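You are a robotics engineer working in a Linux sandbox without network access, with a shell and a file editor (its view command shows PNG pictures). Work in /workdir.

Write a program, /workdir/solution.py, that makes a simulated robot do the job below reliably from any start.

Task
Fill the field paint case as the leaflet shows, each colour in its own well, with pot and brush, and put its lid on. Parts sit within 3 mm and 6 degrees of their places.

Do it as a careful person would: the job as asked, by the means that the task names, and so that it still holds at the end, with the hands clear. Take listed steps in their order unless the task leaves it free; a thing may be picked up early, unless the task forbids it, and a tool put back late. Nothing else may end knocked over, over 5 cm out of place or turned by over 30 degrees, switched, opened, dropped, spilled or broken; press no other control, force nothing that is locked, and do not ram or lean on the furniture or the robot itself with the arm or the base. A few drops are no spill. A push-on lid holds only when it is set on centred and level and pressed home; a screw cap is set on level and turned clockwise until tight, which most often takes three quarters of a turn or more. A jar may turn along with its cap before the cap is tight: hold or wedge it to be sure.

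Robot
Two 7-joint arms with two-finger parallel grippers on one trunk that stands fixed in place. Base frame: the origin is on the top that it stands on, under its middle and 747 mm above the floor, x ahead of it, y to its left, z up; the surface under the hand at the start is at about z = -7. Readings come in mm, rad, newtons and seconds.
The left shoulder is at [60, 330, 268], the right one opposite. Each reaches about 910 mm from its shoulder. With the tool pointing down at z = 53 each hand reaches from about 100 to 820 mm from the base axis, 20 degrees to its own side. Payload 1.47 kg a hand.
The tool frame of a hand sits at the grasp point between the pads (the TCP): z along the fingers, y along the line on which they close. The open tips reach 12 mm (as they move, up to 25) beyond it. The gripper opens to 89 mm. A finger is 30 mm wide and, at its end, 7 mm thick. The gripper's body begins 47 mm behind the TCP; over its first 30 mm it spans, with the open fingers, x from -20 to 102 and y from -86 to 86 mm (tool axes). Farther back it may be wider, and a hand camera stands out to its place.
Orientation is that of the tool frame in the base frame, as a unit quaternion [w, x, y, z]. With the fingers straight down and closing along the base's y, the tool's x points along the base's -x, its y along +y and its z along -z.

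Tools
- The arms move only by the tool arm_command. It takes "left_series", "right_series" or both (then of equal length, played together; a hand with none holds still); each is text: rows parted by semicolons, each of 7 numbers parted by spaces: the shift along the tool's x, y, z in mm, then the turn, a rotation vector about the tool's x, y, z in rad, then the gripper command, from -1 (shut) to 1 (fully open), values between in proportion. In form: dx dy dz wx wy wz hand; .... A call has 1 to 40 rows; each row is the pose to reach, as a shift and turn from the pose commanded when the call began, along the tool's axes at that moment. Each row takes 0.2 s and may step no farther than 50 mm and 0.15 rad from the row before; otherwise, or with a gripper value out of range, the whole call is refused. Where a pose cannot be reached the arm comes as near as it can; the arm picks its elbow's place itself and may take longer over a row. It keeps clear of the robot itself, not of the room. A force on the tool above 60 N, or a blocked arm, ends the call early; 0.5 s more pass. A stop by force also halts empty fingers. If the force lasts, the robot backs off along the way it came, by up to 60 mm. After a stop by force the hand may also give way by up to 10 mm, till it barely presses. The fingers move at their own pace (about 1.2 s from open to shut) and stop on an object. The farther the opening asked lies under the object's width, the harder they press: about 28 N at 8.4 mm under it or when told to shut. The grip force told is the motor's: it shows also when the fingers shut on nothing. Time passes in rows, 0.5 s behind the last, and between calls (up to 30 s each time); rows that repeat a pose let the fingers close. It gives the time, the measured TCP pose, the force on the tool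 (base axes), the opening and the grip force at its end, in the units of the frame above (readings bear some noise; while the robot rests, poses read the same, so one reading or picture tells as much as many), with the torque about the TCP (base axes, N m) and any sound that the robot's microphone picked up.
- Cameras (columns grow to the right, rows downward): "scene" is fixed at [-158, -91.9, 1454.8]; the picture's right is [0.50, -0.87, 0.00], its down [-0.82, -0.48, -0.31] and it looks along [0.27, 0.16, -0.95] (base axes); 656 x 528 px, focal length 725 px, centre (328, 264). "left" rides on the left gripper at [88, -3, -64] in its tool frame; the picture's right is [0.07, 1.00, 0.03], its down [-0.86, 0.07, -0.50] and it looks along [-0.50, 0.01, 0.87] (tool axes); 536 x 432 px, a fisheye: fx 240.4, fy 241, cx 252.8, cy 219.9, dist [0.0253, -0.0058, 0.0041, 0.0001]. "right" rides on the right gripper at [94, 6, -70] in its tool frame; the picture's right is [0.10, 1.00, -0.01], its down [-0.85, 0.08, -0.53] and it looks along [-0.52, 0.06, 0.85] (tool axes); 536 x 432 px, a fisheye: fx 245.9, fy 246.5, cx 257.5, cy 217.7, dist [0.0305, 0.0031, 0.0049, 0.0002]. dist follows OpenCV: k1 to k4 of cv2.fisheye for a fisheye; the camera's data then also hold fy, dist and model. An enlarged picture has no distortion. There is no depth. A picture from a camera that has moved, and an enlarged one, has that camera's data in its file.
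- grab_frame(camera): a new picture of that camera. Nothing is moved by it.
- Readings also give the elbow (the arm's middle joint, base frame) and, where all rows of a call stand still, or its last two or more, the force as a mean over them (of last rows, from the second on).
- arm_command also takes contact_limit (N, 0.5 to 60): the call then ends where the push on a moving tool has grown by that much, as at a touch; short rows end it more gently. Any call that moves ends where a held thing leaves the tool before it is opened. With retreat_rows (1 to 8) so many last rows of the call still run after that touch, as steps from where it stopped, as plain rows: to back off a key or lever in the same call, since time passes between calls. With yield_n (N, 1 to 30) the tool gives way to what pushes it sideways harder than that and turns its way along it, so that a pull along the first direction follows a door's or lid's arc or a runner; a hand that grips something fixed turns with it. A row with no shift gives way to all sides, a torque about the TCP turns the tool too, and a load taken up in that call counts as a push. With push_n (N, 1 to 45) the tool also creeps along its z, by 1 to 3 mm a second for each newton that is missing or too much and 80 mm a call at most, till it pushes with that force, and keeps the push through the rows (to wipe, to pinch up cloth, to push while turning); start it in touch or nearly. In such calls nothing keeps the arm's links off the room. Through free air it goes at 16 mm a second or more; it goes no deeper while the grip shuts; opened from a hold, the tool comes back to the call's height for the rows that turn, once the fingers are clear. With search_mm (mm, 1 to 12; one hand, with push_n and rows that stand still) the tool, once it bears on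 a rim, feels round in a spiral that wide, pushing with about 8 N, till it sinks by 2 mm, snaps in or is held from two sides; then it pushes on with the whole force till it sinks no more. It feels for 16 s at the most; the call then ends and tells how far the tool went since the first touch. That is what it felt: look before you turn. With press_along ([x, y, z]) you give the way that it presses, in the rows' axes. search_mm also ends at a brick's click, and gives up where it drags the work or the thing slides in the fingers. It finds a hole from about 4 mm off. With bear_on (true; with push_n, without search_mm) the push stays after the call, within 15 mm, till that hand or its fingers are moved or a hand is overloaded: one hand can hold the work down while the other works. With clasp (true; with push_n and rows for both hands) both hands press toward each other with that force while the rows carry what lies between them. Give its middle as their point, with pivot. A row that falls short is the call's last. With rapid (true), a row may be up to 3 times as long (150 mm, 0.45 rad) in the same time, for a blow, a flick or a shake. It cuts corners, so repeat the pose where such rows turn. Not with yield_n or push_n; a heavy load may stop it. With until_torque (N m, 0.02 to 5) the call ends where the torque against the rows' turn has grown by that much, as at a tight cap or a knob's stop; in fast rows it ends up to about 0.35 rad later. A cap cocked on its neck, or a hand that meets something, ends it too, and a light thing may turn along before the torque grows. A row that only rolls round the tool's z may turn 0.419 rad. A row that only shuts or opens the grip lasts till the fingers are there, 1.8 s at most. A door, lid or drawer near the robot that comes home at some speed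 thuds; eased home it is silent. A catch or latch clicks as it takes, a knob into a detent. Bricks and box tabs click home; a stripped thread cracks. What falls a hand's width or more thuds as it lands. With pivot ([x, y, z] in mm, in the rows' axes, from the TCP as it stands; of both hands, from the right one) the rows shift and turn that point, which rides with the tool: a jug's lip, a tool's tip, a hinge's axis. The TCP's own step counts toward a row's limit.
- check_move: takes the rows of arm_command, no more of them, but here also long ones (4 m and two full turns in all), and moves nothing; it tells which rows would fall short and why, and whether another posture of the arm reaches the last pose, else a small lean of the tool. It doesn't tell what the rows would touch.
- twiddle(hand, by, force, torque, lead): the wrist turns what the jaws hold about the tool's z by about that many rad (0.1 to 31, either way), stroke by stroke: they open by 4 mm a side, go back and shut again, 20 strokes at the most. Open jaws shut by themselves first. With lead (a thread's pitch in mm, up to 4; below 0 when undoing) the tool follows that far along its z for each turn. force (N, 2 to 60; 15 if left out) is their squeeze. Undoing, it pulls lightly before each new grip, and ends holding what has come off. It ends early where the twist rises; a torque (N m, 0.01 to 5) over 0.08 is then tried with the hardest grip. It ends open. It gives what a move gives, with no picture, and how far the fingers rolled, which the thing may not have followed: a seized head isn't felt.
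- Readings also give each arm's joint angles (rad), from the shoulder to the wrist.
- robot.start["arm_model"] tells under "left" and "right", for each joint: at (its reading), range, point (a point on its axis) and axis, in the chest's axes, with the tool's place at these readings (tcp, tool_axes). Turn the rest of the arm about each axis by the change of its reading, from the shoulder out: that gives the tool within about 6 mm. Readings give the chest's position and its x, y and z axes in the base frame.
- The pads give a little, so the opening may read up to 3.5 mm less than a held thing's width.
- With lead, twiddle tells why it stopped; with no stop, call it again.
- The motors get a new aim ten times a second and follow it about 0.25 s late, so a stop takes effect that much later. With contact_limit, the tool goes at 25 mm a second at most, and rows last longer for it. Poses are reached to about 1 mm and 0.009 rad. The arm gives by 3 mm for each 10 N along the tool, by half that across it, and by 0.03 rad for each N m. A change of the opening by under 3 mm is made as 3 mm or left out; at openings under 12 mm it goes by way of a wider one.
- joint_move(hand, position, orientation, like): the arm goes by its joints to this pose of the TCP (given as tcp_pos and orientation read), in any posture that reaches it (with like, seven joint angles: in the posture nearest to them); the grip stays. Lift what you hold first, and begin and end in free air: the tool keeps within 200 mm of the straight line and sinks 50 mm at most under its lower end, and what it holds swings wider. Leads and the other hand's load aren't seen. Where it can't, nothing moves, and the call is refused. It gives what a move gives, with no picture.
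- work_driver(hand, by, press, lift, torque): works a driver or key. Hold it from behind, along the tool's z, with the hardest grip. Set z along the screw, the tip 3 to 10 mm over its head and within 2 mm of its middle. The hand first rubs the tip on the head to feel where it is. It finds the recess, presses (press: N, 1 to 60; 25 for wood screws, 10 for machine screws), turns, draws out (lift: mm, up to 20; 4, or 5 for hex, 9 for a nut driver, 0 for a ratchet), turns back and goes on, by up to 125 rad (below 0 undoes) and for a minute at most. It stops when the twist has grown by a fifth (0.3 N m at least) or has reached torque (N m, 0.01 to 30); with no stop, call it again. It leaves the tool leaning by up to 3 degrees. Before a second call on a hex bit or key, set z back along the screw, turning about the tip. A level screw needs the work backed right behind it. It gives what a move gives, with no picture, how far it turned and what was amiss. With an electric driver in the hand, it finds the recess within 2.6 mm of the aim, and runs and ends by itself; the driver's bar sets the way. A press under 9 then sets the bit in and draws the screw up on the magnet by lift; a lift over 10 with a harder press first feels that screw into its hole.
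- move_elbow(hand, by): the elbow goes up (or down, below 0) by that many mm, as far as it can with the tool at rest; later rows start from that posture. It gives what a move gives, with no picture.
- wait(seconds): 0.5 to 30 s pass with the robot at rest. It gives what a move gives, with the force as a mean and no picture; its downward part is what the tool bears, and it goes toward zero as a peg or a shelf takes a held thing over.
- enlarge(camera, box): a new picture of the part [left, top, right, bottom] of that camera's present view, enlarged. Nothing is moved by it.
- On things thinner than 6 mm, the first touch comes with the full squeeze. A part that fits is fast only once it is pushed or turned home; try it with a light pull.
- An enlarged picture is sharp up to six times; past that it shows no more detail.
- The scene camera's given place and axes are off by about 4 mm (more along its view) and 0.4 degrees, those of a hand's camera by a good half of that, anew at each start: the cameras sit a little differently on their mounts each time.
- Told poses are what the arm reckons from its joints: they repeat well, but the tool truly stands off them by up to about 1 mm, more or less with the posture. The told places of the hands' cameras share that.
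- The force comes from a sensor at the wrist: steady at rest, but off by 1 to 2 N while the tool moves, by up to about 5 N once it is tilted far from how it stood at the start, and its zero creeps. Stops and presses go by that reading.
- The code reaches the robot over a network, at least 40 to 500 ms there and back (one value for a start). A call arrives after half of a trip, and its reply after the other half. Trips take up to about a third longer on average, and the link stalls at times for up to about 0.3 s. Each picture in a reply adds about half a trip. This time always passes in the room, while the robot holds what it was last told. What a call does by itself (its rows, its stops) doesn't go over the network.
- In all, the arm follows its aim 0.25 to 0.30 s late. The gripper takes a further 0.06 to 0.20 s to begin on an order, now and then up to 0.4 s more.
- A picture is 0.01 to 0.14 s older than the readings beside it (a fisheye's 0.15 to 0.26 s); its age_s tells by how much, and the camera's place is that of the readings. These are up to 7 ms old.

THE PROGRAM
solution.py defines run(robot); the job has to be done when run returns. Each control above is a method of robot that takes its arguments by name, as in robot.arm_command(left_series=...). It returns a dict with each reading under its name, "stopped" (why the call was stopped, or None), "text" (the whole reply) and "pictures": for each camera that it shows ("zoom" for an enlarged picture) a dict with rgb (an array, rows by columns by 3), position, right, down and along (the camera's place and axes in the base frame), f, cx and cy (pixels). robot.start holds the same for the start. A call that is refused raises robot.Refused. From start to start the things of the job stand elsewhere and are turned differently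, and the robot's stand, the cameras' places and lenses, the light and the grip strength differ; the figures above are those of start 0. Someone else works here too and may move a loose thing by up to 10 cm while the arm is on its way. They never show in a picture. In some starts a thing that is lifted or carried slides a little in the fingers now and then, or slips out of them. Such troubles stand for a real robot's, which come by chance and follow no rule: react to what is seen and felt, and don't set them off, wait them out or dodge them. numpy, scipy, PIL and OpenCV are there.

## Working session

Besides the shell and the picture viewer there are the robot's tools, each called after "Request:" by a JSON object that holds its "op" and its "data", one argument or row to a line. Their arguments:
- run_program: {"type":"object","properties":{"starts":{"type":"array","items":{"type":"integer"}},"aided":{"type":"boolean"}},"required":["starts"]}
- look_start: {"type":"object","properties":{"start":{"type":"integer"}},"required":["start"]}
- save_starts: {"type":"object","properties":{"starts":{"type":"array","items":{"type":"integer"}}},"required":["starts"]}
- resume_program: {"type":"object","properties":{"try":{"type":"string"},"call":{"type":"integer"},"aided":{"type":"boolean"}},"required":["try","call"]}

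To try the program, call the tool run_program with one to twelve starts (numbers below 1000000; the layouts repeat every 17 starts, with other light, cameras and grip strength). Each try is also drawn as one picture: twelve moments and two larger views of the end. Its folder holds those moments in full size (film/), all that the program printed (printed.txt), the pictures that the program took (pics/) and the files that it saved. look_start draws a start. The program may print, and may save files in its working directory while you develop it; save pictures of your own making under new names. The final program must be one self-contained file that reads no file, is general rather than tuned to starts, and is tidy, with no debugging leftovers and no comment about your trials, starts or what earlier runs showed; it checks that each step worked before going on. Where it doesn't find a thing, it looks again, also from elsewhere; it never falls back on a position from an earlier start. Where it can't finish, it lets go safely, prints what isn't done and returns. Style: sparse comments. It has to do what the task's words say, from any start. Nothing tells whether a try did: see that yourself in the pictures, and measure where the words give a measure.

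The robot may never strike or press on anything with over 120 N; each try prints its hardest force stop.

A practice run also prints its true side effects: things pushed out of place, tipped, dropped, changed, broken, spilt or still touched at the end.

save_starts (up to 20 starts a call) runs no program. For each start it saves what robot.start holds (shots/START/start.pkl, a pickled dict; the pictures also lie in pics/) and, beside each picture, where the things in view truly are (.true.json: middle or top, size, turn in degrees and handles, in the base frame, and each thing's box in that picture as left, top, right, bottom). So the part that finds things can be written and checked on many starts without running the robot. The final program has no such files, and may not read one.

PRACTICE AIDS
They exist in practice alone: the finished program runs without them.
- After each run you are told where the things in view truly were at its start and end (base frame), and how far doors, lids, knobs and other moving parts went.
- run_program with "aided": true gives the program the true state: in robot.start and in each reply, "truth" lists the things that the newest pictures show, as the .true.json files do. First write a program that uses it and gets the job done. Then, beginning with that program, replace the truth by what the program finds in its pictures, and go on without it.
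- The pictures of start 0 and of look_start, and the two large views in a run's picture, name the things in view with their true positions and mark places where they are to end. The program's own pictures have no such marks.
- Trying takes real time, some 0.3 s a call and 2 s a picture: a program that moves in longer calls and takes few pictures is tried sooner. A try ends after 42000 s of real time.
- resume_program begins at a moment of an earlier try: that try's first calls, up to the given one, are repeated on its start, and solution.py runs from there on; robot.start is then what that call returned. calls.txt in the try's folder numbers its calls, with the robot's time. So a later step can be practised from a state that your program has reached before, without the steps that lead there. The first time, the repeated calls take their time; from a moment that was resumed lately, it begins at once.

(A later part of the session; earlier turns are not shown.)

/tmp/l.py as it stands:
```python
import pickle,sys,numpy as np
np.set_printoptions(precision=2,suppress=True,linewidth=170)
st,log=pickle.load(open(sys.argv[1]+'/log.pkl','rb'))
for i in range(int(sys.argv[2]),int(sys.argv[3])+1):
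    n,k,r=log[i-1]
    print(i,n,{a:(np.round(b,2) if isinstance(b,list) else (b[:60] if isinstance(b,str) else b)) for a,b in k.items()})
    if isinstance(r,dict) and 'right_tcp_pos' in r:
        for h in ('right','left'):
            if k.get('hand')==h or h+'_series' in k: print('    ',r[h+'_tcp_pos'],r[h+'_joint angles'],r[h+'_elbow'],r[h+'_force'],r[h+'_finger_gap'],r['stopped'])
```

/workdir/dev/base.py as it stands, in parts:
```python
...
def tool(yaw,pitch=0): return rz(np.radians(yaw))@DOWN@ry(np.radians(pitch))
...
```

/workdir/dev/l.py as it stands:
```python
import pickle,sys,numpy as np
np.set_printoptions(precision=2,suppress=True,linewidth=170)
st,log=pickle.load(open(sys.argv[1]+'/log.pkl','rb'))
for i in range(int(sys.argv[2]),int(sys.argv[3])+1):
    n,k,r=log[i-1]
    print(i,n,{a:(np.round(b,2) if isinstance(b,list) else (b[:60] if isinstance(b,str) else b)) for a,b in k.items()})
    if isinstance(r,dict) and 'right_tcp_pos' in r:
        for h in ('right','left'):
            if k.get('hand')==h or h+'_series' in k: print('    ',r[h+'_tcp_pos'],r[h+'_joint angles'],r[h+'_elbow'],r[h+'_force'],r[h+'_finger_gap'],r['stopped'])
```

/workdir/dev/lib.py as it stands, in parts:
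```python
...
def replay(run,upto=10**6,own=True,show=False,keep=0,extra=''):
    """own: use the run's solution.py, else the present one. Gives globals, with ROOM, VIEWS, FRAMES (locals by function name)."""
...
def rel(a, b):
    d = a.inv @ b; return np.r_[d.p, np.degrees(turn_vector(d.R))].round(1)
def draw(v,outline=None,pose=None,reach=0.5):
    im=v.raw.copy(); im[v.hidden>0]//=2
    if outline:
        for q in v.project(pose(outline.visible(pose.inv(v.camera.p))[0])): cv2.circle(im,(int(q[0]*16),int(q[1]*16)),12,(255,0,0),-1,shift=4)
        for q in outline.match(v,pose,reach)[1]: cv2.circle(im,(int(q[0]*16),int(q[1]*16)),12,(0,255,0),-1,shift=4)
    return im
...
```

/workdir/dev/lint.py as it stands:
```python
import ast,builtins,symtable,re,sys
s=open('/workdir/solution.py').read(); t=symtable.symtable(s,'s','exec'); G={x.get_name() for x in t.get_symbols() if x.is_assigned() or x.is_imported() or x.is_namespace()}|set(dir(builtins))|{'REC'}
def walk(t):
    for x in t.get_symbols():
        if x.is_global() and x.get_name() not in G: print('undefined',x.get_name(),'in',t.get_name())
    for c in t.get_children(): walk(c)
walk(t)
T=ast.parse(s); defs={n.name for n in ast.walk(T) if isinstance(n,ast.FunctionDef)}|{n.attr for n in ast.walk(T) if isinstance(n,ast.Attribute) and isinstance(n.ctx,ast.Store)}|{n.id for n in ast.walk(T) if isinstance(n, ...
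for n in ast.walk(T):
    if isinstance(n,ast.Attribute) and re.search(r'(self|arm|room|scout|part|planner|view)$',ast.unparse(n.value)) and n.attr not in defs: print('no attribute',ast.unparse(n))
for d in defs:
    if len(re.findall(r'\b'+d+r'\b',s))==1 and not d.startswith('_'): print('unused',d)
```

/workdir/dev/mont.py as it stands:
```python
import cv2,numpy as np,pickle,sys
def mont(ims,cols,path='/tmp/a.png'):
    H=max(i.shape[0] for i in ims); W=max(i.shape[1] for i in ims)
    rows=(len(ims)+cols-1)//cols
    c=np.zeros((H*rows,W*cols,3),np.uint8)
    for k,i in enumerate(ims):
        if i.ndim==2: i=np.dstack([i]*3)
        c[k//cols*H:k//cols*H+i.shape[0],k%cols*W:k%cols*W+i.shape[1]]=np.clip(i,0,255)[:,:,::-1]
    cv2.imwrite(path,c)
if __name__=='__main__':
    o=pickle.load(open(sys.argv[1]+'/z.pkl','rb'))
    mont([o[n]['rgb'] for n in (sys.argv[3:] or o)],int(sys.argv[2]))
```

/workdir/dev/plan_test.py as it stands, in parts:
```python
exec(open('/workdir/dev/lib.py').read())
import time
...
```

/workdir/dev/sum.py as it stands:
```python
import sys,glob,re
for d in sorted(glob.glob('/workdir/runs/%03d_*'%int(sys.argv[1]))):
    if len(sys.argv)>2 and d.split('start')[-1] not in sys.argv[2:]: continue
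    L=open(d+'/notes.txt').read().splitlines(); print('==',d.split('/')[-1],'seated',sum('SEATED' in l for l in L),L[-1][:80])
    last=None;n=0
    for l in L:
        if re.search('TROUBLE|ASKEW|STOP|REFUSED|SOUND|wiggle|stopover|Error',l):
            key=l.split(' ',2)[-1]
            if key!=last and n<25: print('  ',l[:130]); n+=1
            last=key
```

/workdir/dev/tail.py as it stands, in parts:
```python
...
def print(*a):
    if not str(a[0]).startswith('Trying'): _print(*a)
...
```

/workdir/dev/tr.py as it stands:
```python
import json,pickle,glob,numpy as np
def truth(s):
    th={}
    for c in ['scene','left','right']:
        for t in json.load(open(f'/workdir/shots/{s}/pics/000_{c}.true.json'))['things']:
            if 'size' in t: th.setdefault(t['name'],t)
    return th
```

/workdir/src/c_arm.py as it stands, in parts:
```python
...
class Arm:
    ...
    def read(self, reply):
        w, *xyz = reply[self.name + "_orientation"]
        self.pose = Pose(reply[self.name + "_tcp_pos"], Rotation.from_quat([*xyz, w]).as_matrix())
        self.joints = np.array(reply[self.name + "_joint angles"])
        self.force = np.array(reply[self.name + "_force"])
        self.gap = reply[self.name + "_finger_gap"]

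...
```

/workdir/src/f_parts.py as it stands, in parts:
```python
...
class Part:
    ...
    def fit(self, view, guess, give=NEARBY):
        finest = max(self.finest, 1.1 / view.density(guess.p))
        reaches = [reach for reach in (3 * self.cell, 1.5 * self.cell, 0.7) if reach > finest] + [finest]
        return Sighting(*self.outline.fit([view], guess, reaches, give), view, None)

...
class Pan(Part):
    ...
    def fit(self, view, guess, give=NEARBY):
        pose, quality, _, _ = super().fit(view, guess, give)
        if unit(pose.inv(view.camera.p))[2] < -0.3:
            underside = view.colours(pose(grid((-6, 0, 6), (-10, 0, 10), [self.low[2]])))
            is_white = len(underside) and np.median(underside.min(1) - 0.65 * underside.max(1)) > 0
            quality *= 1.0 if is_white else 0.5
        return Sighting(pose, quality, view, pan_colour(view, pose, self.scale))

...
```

```bash
cd /workdir && python dev/sum.py 26 20 21 22 25 26 27 29 31 32 33 34 | grep -v "stopover\|wiggle" | cut -c1-90
```

```text
== 026_start20 seated 15 #796 t1164 SEATED lid [ 0.4 -0.8  0.7 -0.   0.   0. ]
   #479 t714 TROUBLE the pan 9 is not where it was
== 026_start21 seated 15 #1035 t1026 SEATED lid [-0.3  0.2  0.6 -0.  -0.   0. ]
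   #260 t264 TROUBLE the pan 4 is not where it was
== 026_start22 seated 15 #781 t828 SEATED lid [-0.7  0.1  0.8 -0.   0.  -0. ]
== 026_start25 seated 15 #770 t938 SEATED lid [ 0.4 -0.9  0.6 -0.  -0.   0. ]
   #201 t222 TROUBLE the pan 2 is not where it was
== 026_start26 seated 15 #895 t1095 SEATED lid [-0.8 -0.3  0.7 -0.  -0.   0.1]
   #223 t230 STOP stopped in row 4 (left hand): the held thing left the tool; the commande
   #223 t230 TROUBLE stopped in row 4 (left hand): the held thing left the tool; the comma
   #266 t280 TROUBLE the pan 2 is not where it was
   #694 t848 STOP stopped in row 8 (left hand): the held thing left the tool; the commande
   #694 t848 TROUBLE stopped in row 8 (left hand): the held thing left the tool; the comma
== 026_start27 seated 15 #805 t823 SEATED lid [ 0.3 -0.4 -0.  -0.  -0.   0. ]
   #16 t16 REFUSED joint_move it found no way there; nothing moved
   #168 t152 STOP stopped in row 6 (right hand): the held thing left the tool; the command
   #168 t152 TROUBLE stopped in row 6 (right hand): the held thing left the tool; the comm
   #219 t202 TROUBLE the pan 2 lies otherwise than it seemed
== 026_start29 seated 15 #707 t828 SEATED lid [-0.2 -0.3  0.6 -0.  -0.  -0.1]
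   #303 t353 TROUBLE the right hand fell short
== 026_start31 seated 15 #768 t909 SEATED lid [-0.7 -0.8  0.8  0.   0.   0. ]
   #284 t318 STOP stopped in row 3 (left hand): the held thing left the tool; the commande
   #284 t318 TROUBLE stopped in row 3 (left hand): the held thing left the tool; the comma
== 026_start32 seated 15 #927 t1231 SEATED lid [ 0.3 -0.4  0.7 -0.  -0.   0.1]
   #297 t362 TROUBLE the left hand cannot get at the pan 4
   #379 t460 STOP stopped in row 4 (left hand): the held thing left the tool; the commande
   #379 t460 TROUBLE stopped in row 4 (left hand): the held thing left the tool; the comma
   #676 t886 TROUBLE the left hand cannot get at the pan 10
   #782 t1035 ASKEW pan 12 [ -1.1   0.1  -0.3   1.  168.2  -0.4]
== 026_start33 seated 15 #1000 t1035 SEATED lid [-1.1 -0.5  1.2 -0.  -0.   0. ]
   #165 t143 TROUBLE the pan 1 is not where it was
   #455 t457 TROUBLE the pan 5 lies otherwise than it seemed
   #487 t489 TROUBLE the left hand fell short
== 026_start34 seated 15 #764 t805 SEATED lid [-0.1  0.1  0.6  0.   0.   0.2]
   #265 t257 TROUBLE the pan 4 is not where it was
   #365 t366 TROUBLE there is no place to set the pan 6 down
```

```bash
cd /workdir && head -9 runs/026_start23/notes.txt | cut -c1-150; grep "insert\|pressed\|SEATED" runs/026_start23/notes.txt | cut -c1-110 | head -24; grep -h " touch " runs/02[56]*/notes.txt | awk '{printf "%s ",$4}'; echo; for d in runs/02[56]*; do echo -n "${d#runs/} "; grep "held pan" $d/notes.txt | tr -d '[]' | awk '$9!=0{s+=$9;n++} END{printf "%.2f; ", s/n}'; done
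```

```text
#5 t7 find case 0.64 [305.76  13.63  25.76] -100.06
#29 t26 calib right 5 0.42 254.77
#36 t33 case 0.87 [-0.3 -0.2  0.  -0.   0.  -0. ]
#39 t38 touch -0.32
#67 t63 calib left 5 0.46 254.77
#74 t72 case 0.81 [-0.1 -0.5  0.5 -0.  -0.  -0.2]
#77 t77 touch 0.52
#85 t89 leaflet True [161.9 273.   26.1  61.1   0.4   0.8]
#91 t96 exam pan 12 [354.51 327.54  13.26] 0.71 1.12 [-0.2  0.   0.6  0.3 -1.   0.1]
#174 t160 insert pan 1 -0.37 [-0.8  0.2 -0.4] [ 0.1  0.2 -0.4 -0.1 -0.1 -0.2]
#175 t161 pressed -0.47 [-0.8 -0.1  1. ] 33.20
#181 t165 SEATED pan 1 [ 0.2 -0.2  0.5  0.  -0.   0. ]
#453 t418 insert pan 2 -0.26 [-0.8 -1.2  0.5] [-0.5 -0.1 -0.3 -0.1  0.2  0.1]
#454 t420 pressed -0.75 [ 0.1 -0.4  1.4] 33.20
#460 t425 SEATED pan 2 [ 0.4 -0.3  0.3 -0.   0.   0.3]
#780 t782 insert pan 3 -0.57 [-1.1 -1.8  2.2] [ 0.4  0.5 -0.6 -0.   0.   0.1]
#781 t783 pressed -0.46 [ 0.4 -0.2  1.4] 33.20
#787 t788 SEATED pan 3 [-0.2  0.2  0.4 -0.   0.   0. ]
#814 t824 insert pan 4 0.33 [-2.   2.6  3.6] [-0.6 -0.6  0.3 -0.1  0.1 -0.1]
#815 t825 pressed 0.52 [-0.4  0.9  1.6] 33.20
#821 t830 SEATED pan 4 [ 0.4  0.1  0.1 -0.   0.  -0. ]
#845 t856 insert pan 5 -0.46 [-0.3  2.4  0.4] [-0.1 -0.1 -0.5  0.1  0.1  0.1]
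#846 t858 pressed -0.77 [-0.4  1.   1.2] 33.20
#852 t862 SEATED pan 5 [ 0.4  0.3  0.2 -0.   0.   0.6]
#1126 t1101 insert pan 6 -0.28 [-0.8 -1.9  0.9] [-0.8  0.8 -0.3 -0.1  0.1 -0.1]
#1127 t1103 pressed -0.48 [ 0.5 -0.9  1.1] 33.20
#1133 t1108 SEATED pan 6 [ 0.  -0.3  0.4 -0.   0.   0.2]
#1157 t1131 insert pan 7 0.26 [0.7 2.2 0.9] [-0.7 -0.7  0.3  0.2  0.1  0.2]
#1158 t1133 pressed -0.44 [0.2 0.5 1.7] 33.20
#1164 t1138 SEATED pan 7 [ 0.7  0.   0.  -0.   0.   0. ]
#1193 t1172 insert pan 8 0.35 [-0.1  2.2  0.5] [ 0.2  0.3  0.3  0.1  0.2 -0.1]
#1194 t1173 pressed -0.05 [-0.9  1.   1.6] 33.20
#1200 t1178 SEATED pan 8 [ 0.7  0.4  0.6 -0.   0.  -0. ]
-0.00 -0.25 -0.90 -0.27 -0.09 -0.67 -0.31 -0.32 -0.50 -0.06 -0.68 -0.16 -0.60 -0.11 -0.57 0.04 0.12 -0.30 -0.32 0.52 0.45 0.47 -0.35 -0.57 -0.00 -0.40 0.36 0.11 -0.14 0.53 -1.28 -0.65 -0.46 0.48 -0.18 -0.07 
025_start17 0.21; 025_start18 0.49; 025_start19 0.38; 025_start28 0.38; 025_start30 0.35; 025_start7 0.58; 026_start20 0.10; 026_start21 1.13; 026_start22 0.35; 026_start23 1.01; 026_start25 0.59; 026_start26 0.25; 026_start27 0.12; 026_start29 0.09; 026_start31 0.04; 026_start32 0.56; 026_start33 0.37; 026_start34 0.32; 
```

```bash
cd /workdir && awk '{n=substr($1,2)+0} n>=160&&n<=250' runs/026_start23/notes.txt | cut -c1-120 | grep -v CHECK; python dev/l.py runs/026_start23 245 248 | cut -c1-150; cat > /tmp/m.py <<'E'
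exec(open('/workdir/dev/lib.py').read())
G=replay('/workdir/runs/026_start23',245,keep=160); room=G['ROOM']; job=G['FRAMES']['run']['job']; print(list(G['VIEWS']))
p=room.parts[1]; a=room.carrier; ims=[]
import re
L=open('/workdir/runs/026_start23/notes.txt').read().splitlines()
h=[int(l.split()[0][1:]) for l in L if 'held pan 2' in l][2]; e=max(c for c in G['VIEWS'] if c<h)
v=G['VIEWS'][h]; s=p.fit(v,v.tool@a.held); ims.append(cv2.resize(draw(v,p.outline,s.pose,0.4),None,fx=1.5,fy=1.5)); print(s.quality)
v=G['VIEWS'][e]; s=p.fit(v,p.pose); ims.append(cv2.resize(draw(v,p.outline,s.pose,0.4),None,fx=1.5,fy=1.5)); print(s.quality,rel(p.pose,s.pose))
mont(ims,2)
E
python /tmp/m.py
```

```text
#160 t144 exam pan 1 [266.82 201.49  12.06] 0.84 0.68 [ 0.7 -0.7  0.9 -0.1 -0.7  0.1]
#164 t148 gap 33.20 [ 0.3 -0.2  0.2]
#170 t153 held pan 1 0.69 [-0.6 -0.3 -0.4  0.1  0.5 -0.1] 33.20
#171 t153 case 0.89 [ 0.5  0.6 -0.6 -0.   0.   0.2]
#174 t160 insert pan 1 -0.37 [-0.8  0.2 -0.4] [ 0.1  0.2 -0.4 -0.1 -0.1 -0.2]
#175 t161 pressed -0.47 [-0.8 -0.1  1. ] 33.20
#180 t165 case 0.88 [ 0.4  0.4 -0.  -0.   0.  -0. ]
#181 t165 exam pan 1 [361.15 105.66  16.92] 0.84 0.72 [ 0.5 -0.2  0.9 -0.2 -0.7  0.2]
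#181 t165 SEATED pan 1 [ 0.2 -0.2  0.5  0.  -0.   0. ]
#187 t171 grip pan 2 right 7.73 33.19 8.00 [   0.    0.  -23.   -0.   -0. -180.]
#194 t178 exam pan 2 [ 206.5  -156.23   12.06] 0.84 0.70 [ 1.1 -0.3  2.1 -0.2 -0.7  0.1]
#198 t183 gap 33.20 [0.4 0.2 0.4]
#204 t188 held pan 2 0.60 [ 0.8  0.   1.8  0.5  0.2 -0.7] 33.20
#205 t188 case 0.87 [-0.6  0.2  1.2  0.  -0.  -0.2]
#207 t189 held pan 2 0.61 [ 0.1  0.   0.  -0.8 -0.1  0.8] 33.20
#210 t192 stopover [ 262.91 -166.63   33.37] 180.00 0.36
#221 t204 exam pan 2 [ 264.03 -165.06   13.19] 0.84 0.92 [ 0.7 -0.   1.   0.3 -1.2 -0.1]
#223 t204 grip pan 2 right 6.33 33.19 8.00 [   0.    0.  -23.   -0.   -0. -180.]
#229 t210 exam pan 2 [ 263.48 -165.53   12.06] 0.84 0.89 [ 1.1 -0.1  2.  -0.1 -0.9  0.1]
#233 t214 gap 33.20 [ 0.  -0.1  1.3]
#239 t220 held pan 2 0.61 [ 0.4  0.   1.3  1.3  0.2 -1.2] 33.20
#240 t220 case 0.87 [-0.   0.2 -0.   0.  -0.  -0. ]
#242 t221 held pan 2 0.62 [ 0.1  0.   0.1 -0.6 -0.1  0.6] 33.20
#245 t223 stopover [ 263.12 -166.41   33.79] 180.00 0.72
245 arm_command {'right_series': '0.00000 0.00000 0.00000 0.00000 0.00000 0.00000 -1.00000;-33'}
     [263.0, -167.2, 78.4] [0.695, -0.457, -0.021, 2.96, -0.014, 0.637, 0.007] [-2.7, -384.0, 553.9] [0.0, 0.0, 0.0] 33.2 None
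246 arm_command {'right_series': '0.00000 0.00000 4.87500 0.00000 0.00000 0.00000 -1.00000;0.0', 'contact_limit': 7}
     [263.3, -167.1, 39.4] [0.691, -0.279, -0.017, 2.983, -0.014, 0.44, 0.007] [37.0, -350.0, 564.0] [0.3, 0.0, 0.3] 33.2 None
247 arm_command {'right_series': '0.00000 0.00000 1.50000 0.00000 0.00000 0.00000 -1.00000;0.0', 'contact_limit': 3}
     [263.5, -166.9, 34.5] [0.689, -0.251, -0.017, 2.985, -0.012, 0.412, 0.007] [43.0, -345.0, 565.1] [-0.3, -0.1, 3.0] 33.2 stopped in row 6 (right h
248 arm_command {'right_series': '0.00000 0.00000 0.00000 0.00000 0.00000 0.00000 0.01784'}
     [263.2, -167.1, 34.2] [0.689, -0.251, -0.017, 2.985, -0.012, 0.41, 0.007] [43.0, -345.0, 565.1] [0.5, 0.0, 0.5] 45.2 None
end
[160, 170, 171, 180, 181, 194, 204, 205, 207, 221, 229, 239, 240, 242]
0.6041666666666666
0.84251968503937 [ 1.4  0.   2.  -0.1 -0.9  0. ]
```

```bash
cd /workdir && wc -l src/*.py dev/*.py && cat dev/build.sh && cat src/i_job.py
```

```text
   171 src/a_core.py
   186 src/b_view.py
   184 src/c_arm.py
   115 src/d_shapes.py
   194 src/e_find.py
   246 src/f_parts.py
   252 src/g_room.py
   282 src/h_scout.py
   347 src/i_job.py
    59 dev/base.py
    34 dev/colours.py
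     9 dev/ed.py
    15 dev/endtruth.py
    61 dev/exp1.py
    72 dev/exp2.py
    46 dev/exp3.py
    10 dev/exp4.py
    14 dev/exp5.py
     8 dev/exp6.py
    91 dev/geo.py
    52 dev/geo2.py
    34 dev/geo3.py
     9 dev/l.py
    58 dev/lib.py
    12 dev/lint.py
    12 dev/mont.py
    44 dev/plan_test.py
     9 dev/pp.py
    26 dev/rect.py
    29 dev/selfhit.py
  1975 dev/sol_024.py
  2000 dev/sol_025.py
  2016 dev/sol_026.py
    10 dev/sum.py
    16 dev/sv.py
    39 dev/tail.py
     7 dev/tr.py
    10 dev/tt.py
  8754 total
cd /workdir; cat src/*.py "$@" dev/tail.py > solution.py; python3 -m py_compile solution.py
python3 dev/lint.py
# ---------------------------------------------------------------- the job

class Job:
    def __init__(self, robot):
        self.room = Room([Arm(robot, "right"), Arm(robot, "left")])
        self.scout, self.planner = Scout(self.room), Planner(self.room)
        self.pans = []
        self.sides = itertools.cycle((0, 90, -90))
        self.corner_sides = np.array([(1, 1), (-1, -1), (1, -1), (-1, 1)], float)

    def insist(self, step, *arguments):
        """Do a step of the preparation; after trouble, find the case anew and start it over."""
        for _ in range(4):
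            try:
                if self.room.case_in_doubt:
                    self.scout.find_case()
                return step(*arguments)
            except Trouble as trouble:
                self.recover(trouble)
                self.room.case_in_doubt = True
        raise GiveUp("the work place cannot be made out")

    def calibrate_both(self):
        room = self.room
        better, other = sorted(room.arms, key=lambda arm: abs(norm((room.case.p - arm.shoulder)[:2]) - 430))
        self.scout.calibrate(better)
        self.scout.calibrate(other, room.scale)

    def prepare(self):
        room, scout = self.room, self.scout
        self.insist(self.calibrate_both)
        colours, tip_to_pot = self.insist(scout.read_leaflet)
        self.pans = [Pan(number, room.scale, colour) for number, colour in enumerate(colours)]
        room.parts = self.pans + [Brush(room.scale, tip_to_pot), Pot(room.scale), Lid(room.scale)]
        sightings = self.insist(scout.survey)
        costs = np.array([np.minimum(self.colour_costs(seen), 40) - 20 * seen.quality for seen in sightings]).reshape(-1, len(WELLS))
        for found, number in zip(*linear_sum_assignment(costs)):
            pan, seen = self.pans[number], sightings[found]
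            scout.record(pan, seen)
            note("assign", pan.name, pan.pose.p, pan.pose.tilt, seen.quality, seen.colour, pan.colour)

    def colour_costs(self, seen):
        if seen.colour is None:
            return np.full(len(self.pans), 12.0)
        return colour_gaps([seen.colour], [pan.colour for pan in self.pans])[0]

    def could_be(self, part, seen):
        """Whether the sighting is of this part rather than of another pan."""
        if not isinstance(part, Pan):
            return True
        costs = self.colour_costs(seen)
        taken = any(norm(self.room.place(pan).p - seen.pose.p) < 8 for pan in self.pans if not pan.lost and pan is not part)
        return not taken and costs[self.pans.index(part)] < costs.min() + 4

    def sighting(self, arm, part, give=NEARBY):
        return next((seen for seen in self.scout.examine(arm, part, part.pose, give) if self.could_be(part, seen)), None)

    def believe(self, part, seen):
        if seen is None:
            part.lost = True
            raise Trouble(f"the {part.name} is not where it was")
        self.scout.record(part, seen)

    def see(self, arm, part):
        """Look closely where the part should be."""
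        self.believe(part, self.sighting(arm, part))

    def study(self, part):
        """Look at the part aslant, from as many sides as it takes."""
        sightings = []
        for side in itertools.islice(self.sides, 3):
            if len(sightings) < part.looks:
                yaws = side + np.array([0, 25, -25, 50, -50])
                arm = self.scout.face(part.pose.p, 170 + norm(part.high), yaws, (-15, -5, 5, 15, 30, -25))
                sightings += filter(None, [arm and self.sighting(arm, part)])
        self.believe(part, part.crossed(sightings) if sightings else None)

    def search(self, part):
        """Look for a lost part, first near its last place, then over the whole table."""
        room, scout = self.room, self.scout
        last = (part.pose or room.case).at_height(room.board_top).p
        looks = [(np.maximum(last, [100, -2e3, -2e3]), look) for look in LOOKS]
        for second_look in (False, True):
            places = sorted(scout.table_places(second_look), key=lambda place: norm(place - last))
            looks += [(place, LOOKS[second_look]) for place in places]
        for target, look in looks:
            for _, seen in scout.scan(target, [part], *look)[1]:
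                if part.lost and self.could_be(part, seen):
                    scout.record(part, seen)
                elif seen.colour is not None:
                    other = self.pans[self.colour_costs(seen).argmin()]
                    if other is not part and not other.seated:
                        scout.record(other, seen)
            if not part.lost:
                return
        raise GiveUp(f"the {part.name} is nowhere to be seen")

    def choose_grip(self, part):
        barred = []
        for grip in self.planner.grips_for(part):
            arm, tool = grip.arm, part.pose @ grip.tool
            if any(arm is other and tool.near(pose, 8, 8) for other, pose in barred):
                continue
            if self.room.route(arm, tool.backed(HOVER)):
                self.scout.park(self.room.other(arm))
                if all(arm.may_stand(pose, max(grip.width + 24, 50)) for pose in (tool, tool.backed(HOVER))):
                    return grip
            note("no stand", arm.name, grip.cost)
            barred.append((arm, tool))
        part.lost, part.failed_grips = True, []
        raise Trouble(f"there is no room to take the {part.name}")

    def pick(self, part):
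        """Take the part; gives the arm that holds it, or None if it sits in its place already."""
        grip = self.choose_grip(part)
        arm, planned = grip.arm, part.pose
        note("grip", part.name, arm.name, grip.cost, grip.width, grip.spread, rel(Pose(R=FINGERS_DOWN), grip.tool))
        part.failed_grips.append((arm, planned @ grip.tool))
        arm.grip(max(grip.width + 24, 50))
        if not self.scout.travel(arm, (planned @ grip.tool).backed(HOVER)):
            raise Trouble(f"there is no way to the {part.name}")
        if not (part.felt_home and part.near_seat(self.room.case, 6, 8)):
            self.see(arm, part)
        elif self.confirm(arm, part):
            return None
        tool = part.pose @ grip.tool
        if not planned.near(part.pose, 8, 8) or not self.planner.fits(self.room.obstacles(part), tool, grip, 0.0, -0.5):
            part.failed_grips.pop()
            raise Trouble(f"the {part.name} lies otherwise than it seemed")
        if not arm.can_follow([tool.backed(20), tool]):
            raise Trouble(f"the {arm.name} hand cannot get at the {part.name}")
        arm.opening, part.felt_home = grip.width + 2 * grip.spread, False
        arm.move(tool.backed(22), tool.backed(22))
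        arm.approach(tool)
        arm.grip(0)
        note("gap", arm.gap, arm.force)
        if not part.thickness - 3.5 < arm.gap < grip.width + 3:
            arm.grip(grip.width + 2 * grip.spread)
            raise Trouble(f"the fingers missed the {part.name}")
        part.failed_grips.pop()
        arm.part, arm.held, arm.width = part, grip.tool.inv, grip.width
        arm.move(tool + 6 * Z, tool + HOVER * Z, mm=10)
        return arm

    def see_held(self, arm):
        """Look how the part sits in the fingers."""
        part = arm.part
        arm.pause()
        view = arm.look(part.surroundings(arm.pose @ arm.held), masked=False)
        guess = view.tool @ arm.held
        seen = part.fit_held(view, guess, view.tool @ Pose((tip_reach(arm.width) - 4) * Z))
        note("held", part.name, seen.quality, rel(guess, part.like(seen.pose, guess)), arm.gap)
        if seen.quality > part.likely:
            arm.held = view.tool.inv @ part.like(seen.pose, guess)
        if arm.gap < part.thickness - 3.5:
            raise Trouble(f"the {part.name} has slipped out")
        return seen.quality > part.likely and abs(arm.gap - arm.width) < 3.5

    def let_go(self, arm, spread):
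        arm.part.pose, arm.part = arm.pose @ arm.held, None
        arm.grip(arm.width + 2 * spread)
        arm.move(arm.aim.backed(10), arm.aim.backed(HOVER), mm=10)
        arm.grip(max(arm.width + 24, 50))

    def set_down(self, arm):
        """Put the held part on a free spot of the board, to take it anew."""
        part = arm.part
        options = itertools.islice(self.planner.stopovers(arm, part, arm.held, arm.width), 4)
        tool = next((tool for tool in options if self.scout.travel(arm, tool + 45 * Z)), None)
        if tool is None:
            raise Trouble(f"there is no place to set the {part.name} down")
        note("stopover", tool.p, tool.tilt, (tool @ arm.held).tilt)
        arm.approach(tool + 6 * Z)
        arm.move(tool + -3 * Z, mm=1.5, contact_limit=3)
        self.let_go(arm, 6.0)

    def seat(self, arm):
        """Carry the held part over its seat and put it in; tells whether it can go in as it is held."""
        room, part, steady = self.room, arm.part, False
        for _ in range(4):
            seating = self.planner.seating(arm, part, arm.held, arm.width)
            if seating is None:
                break
            place, held, case = room.case @ seating[1], arm.held, room.case
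            hover = place @ held.inv @ Pose(part.vantage)
            there = arm.aim.near(hover, 12, 6)
            if steady and there:
                self.insert(arm, place)
                return True
            if not (there or self.scout.travel(arm, hover)) or not self.see_held(arm):
                break
            self.scout.see_case(arm)
            steady = held.near(arm.held, 3, 4) and case.near(room.case, 6, 3)
        return False

    def choose_way_in(self, arm, place):
        """The corners take turns to go first, where the fingers have room by the walls."""
        def spare(way):
            fingers = np.concatenate([blocks(finger_boxes(arm.gap), pose) for pose in way])
            return clearance(fingers, self.room.case_walls(), 0.5)

        self.corner_sides = np.roll(self.corner_sides, 1, 0)
        ways = [[place @ pose @ arm.held.inv for pose in arm.part.way_in(sides)] for sides in self.corner_sides]
        ways.sort(key=spare, reverse=True)
        return next(filter(arm.can_follow, ways), ways[0])

    def insert(self, arm, place):
        part = arm.part
        entry, *path = self.choose_way_in(arm, place)

        def stands_out():
            foot = corners(part.low, part.high * [1, 1, 0] + part.low * Z)
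            return ((place.inv @ arm.pose @ arm.held)(foot) - foot)[:, 2].mean()

        arm.approach(entry)
        arm.move(*path, mm=0.8, degrees=1.5)
        note("insert", part.name, stands_out(), arm.force, rel(place, arm.pose @ arm.held))
        if stands_out() > 1.5:
            arm.move(*[place.spun(yaw) @ place.inv @ path[-1] for yaw in (2, -2, 0)], degrees=0.7)
            note("wiggle", stands_out(), arm.force, rel(place, arm.pose @ arm.held))
        if stands_out() > part.depth - 1.9:
            raise Trouble(f"the {part.name} did not go in")
        if part.push:
            arm.move(path[-1] + -0.7 * part.push * Z, mm=1.0, contact_limit=max(part.push - arm.force[2], 3.0))
            note("pressed", stands_out(), arm.force, arm.gap)
            arm.move(arm.aim.at_height(arm.pose.p[2]), mm=3.0)
        part.felt_home = True
        self.let_go(arm, 2.5)
        self.confirm(arm, part)

    def confirm(self, arm, part):
        """Look whether the part sits in its place."""
        if not isinstance(part, Lid):
            self.scout.see_case(arm)
        part.pose = part.like(self.room.case @ part.seat, part.pose)
        self.see(arm, part)
        part.seated = part.sits(self.room.case)
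        note("SEATED" if part.seated else "ASKEW", part.name, rel(self.room.case @ part.seat, part.like(part.pose, self.room.case @ part.seat)))
        return part.seated

    def recover(self, trouble):
        """Note what has left the fingers, and lift the hands clear."""
        print(f"Trying again: {trouble}")
        note("TROUBLE", str(trouble))
        for arm in self.room.arms:
            if arm.parked:
                continue
            with suppress(Trouble):
                arm.play([arm.aim] * 4)
            if arm.part and arm.gap < arm.part.thickness - 3.5:
                arm.part.pose, arm.part.lost, arm.part = arm.pose @ arm.held, True, None
            with suppress(Trouble):
                if not arm.back_out() and clearance(arm.body(arm.aim), self.room.keep_out(arm)) < 0:
                    arm.move(arm.aim + 25 * Z if arm.part else arm.aim.backed(25), mm=10)

    def try_once(self, part, look_first):
        room = self.room
        arm = room.carrier
        if room.case_in_doubt and not (arm and isinstance(part, Lid)):
            with suppress(Trouble):
                self.scout.find_case()
        if arm is None:
            if room.case_in_doubt:
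                raise GiveUp("the case is nowhere to be seen")
            if part.lost:
                self.search(part)
            if look_first:
                self.study(part)
            arm = self.pick(part)
        if arm and (room.case_in_doubt or not self.seat(arm)):
            self.see_held(arm)
            self.set_down(arm)

    def put_in(self, part):
        try:
            for attempt in range(14):
                if part.seated:
                    return
                try:
                    self.try_once(part, attempt > 0 or isinstance(part, Brush))
                except Trouble as trouble:
                    self.recover(trouble)
        except GiveUp as reason:
            print(f"Leaving the {part.name} for now: {reason}")
        self.empty_hands()

    def empty_hands(self):
        arm = self.room.carrier
        with suppress(Trouble):
            if arm:
                self.set_down(arm)
        with suppress(Trouble):
            if arm and arm.part:
                arm.move(arm.aim.at_height(self.room.table_top), mm=4.0, contact_limit=3)
        with suppress(Trouble):
            if arm and arm.part:
                self.let_go(arm, 3.0)

    def inspect(self, parts):
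        """Look from above whether these parts still sit in their places."""
        room = self.room
        arm = self.scout.face(room.case.p, 190, pitches=(-10, 0, -20, 10, 20, -30))
        if arm is None:
            raise Trouble("no camera gets above the case")
        self.scout.see_case(arm)
        for part in parts:
            part.pose = room.place(part)
            seen = self.sighting(arm, part, RESTING)
            if seen:
                self.scout.record(part, seen)
            part.seated = bool(seen) and part.sits(room.case)
            note("inspect", part.name, "ok" if part.seated else "ASKEW", rel(room.case @ part.seat, part.like(part.pose, room.case @ part.seat)))

    def work(self):
        self.prepare()
        *contents, lid = self.room.parts
        for last_round in (False, False, False, True):
            for part in contents:
                self.put_in(part)
            if not last_round:
                self.insist(self.inspect, [part for part in contents if part.seated])
            if all(part.seated for part in contents):
                self.put_in(lid)
                return

    def finish(self):
        self.empty_hands()
        for arm in self.room.arms:
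            with suppress(Trouble):
                self.scout.park(arm)
        missing = [part.name for part in self.room.parts if not part.seated]
        if not self.room.parts:
            print("Not done: nothing has been put into the case.")
        elif missing:
            print("Not done. Not in place: " + ", ".join(missing))
        else:
            print("Done: the case is filled and its lid is on.")


def run(robot):
    job = Job(robot)
    try:
        job.work()
    except (GiveUp, robot.Refused) as reason:
        print(f"Stopping: {reason}")
    finally:
        job.finish()
```

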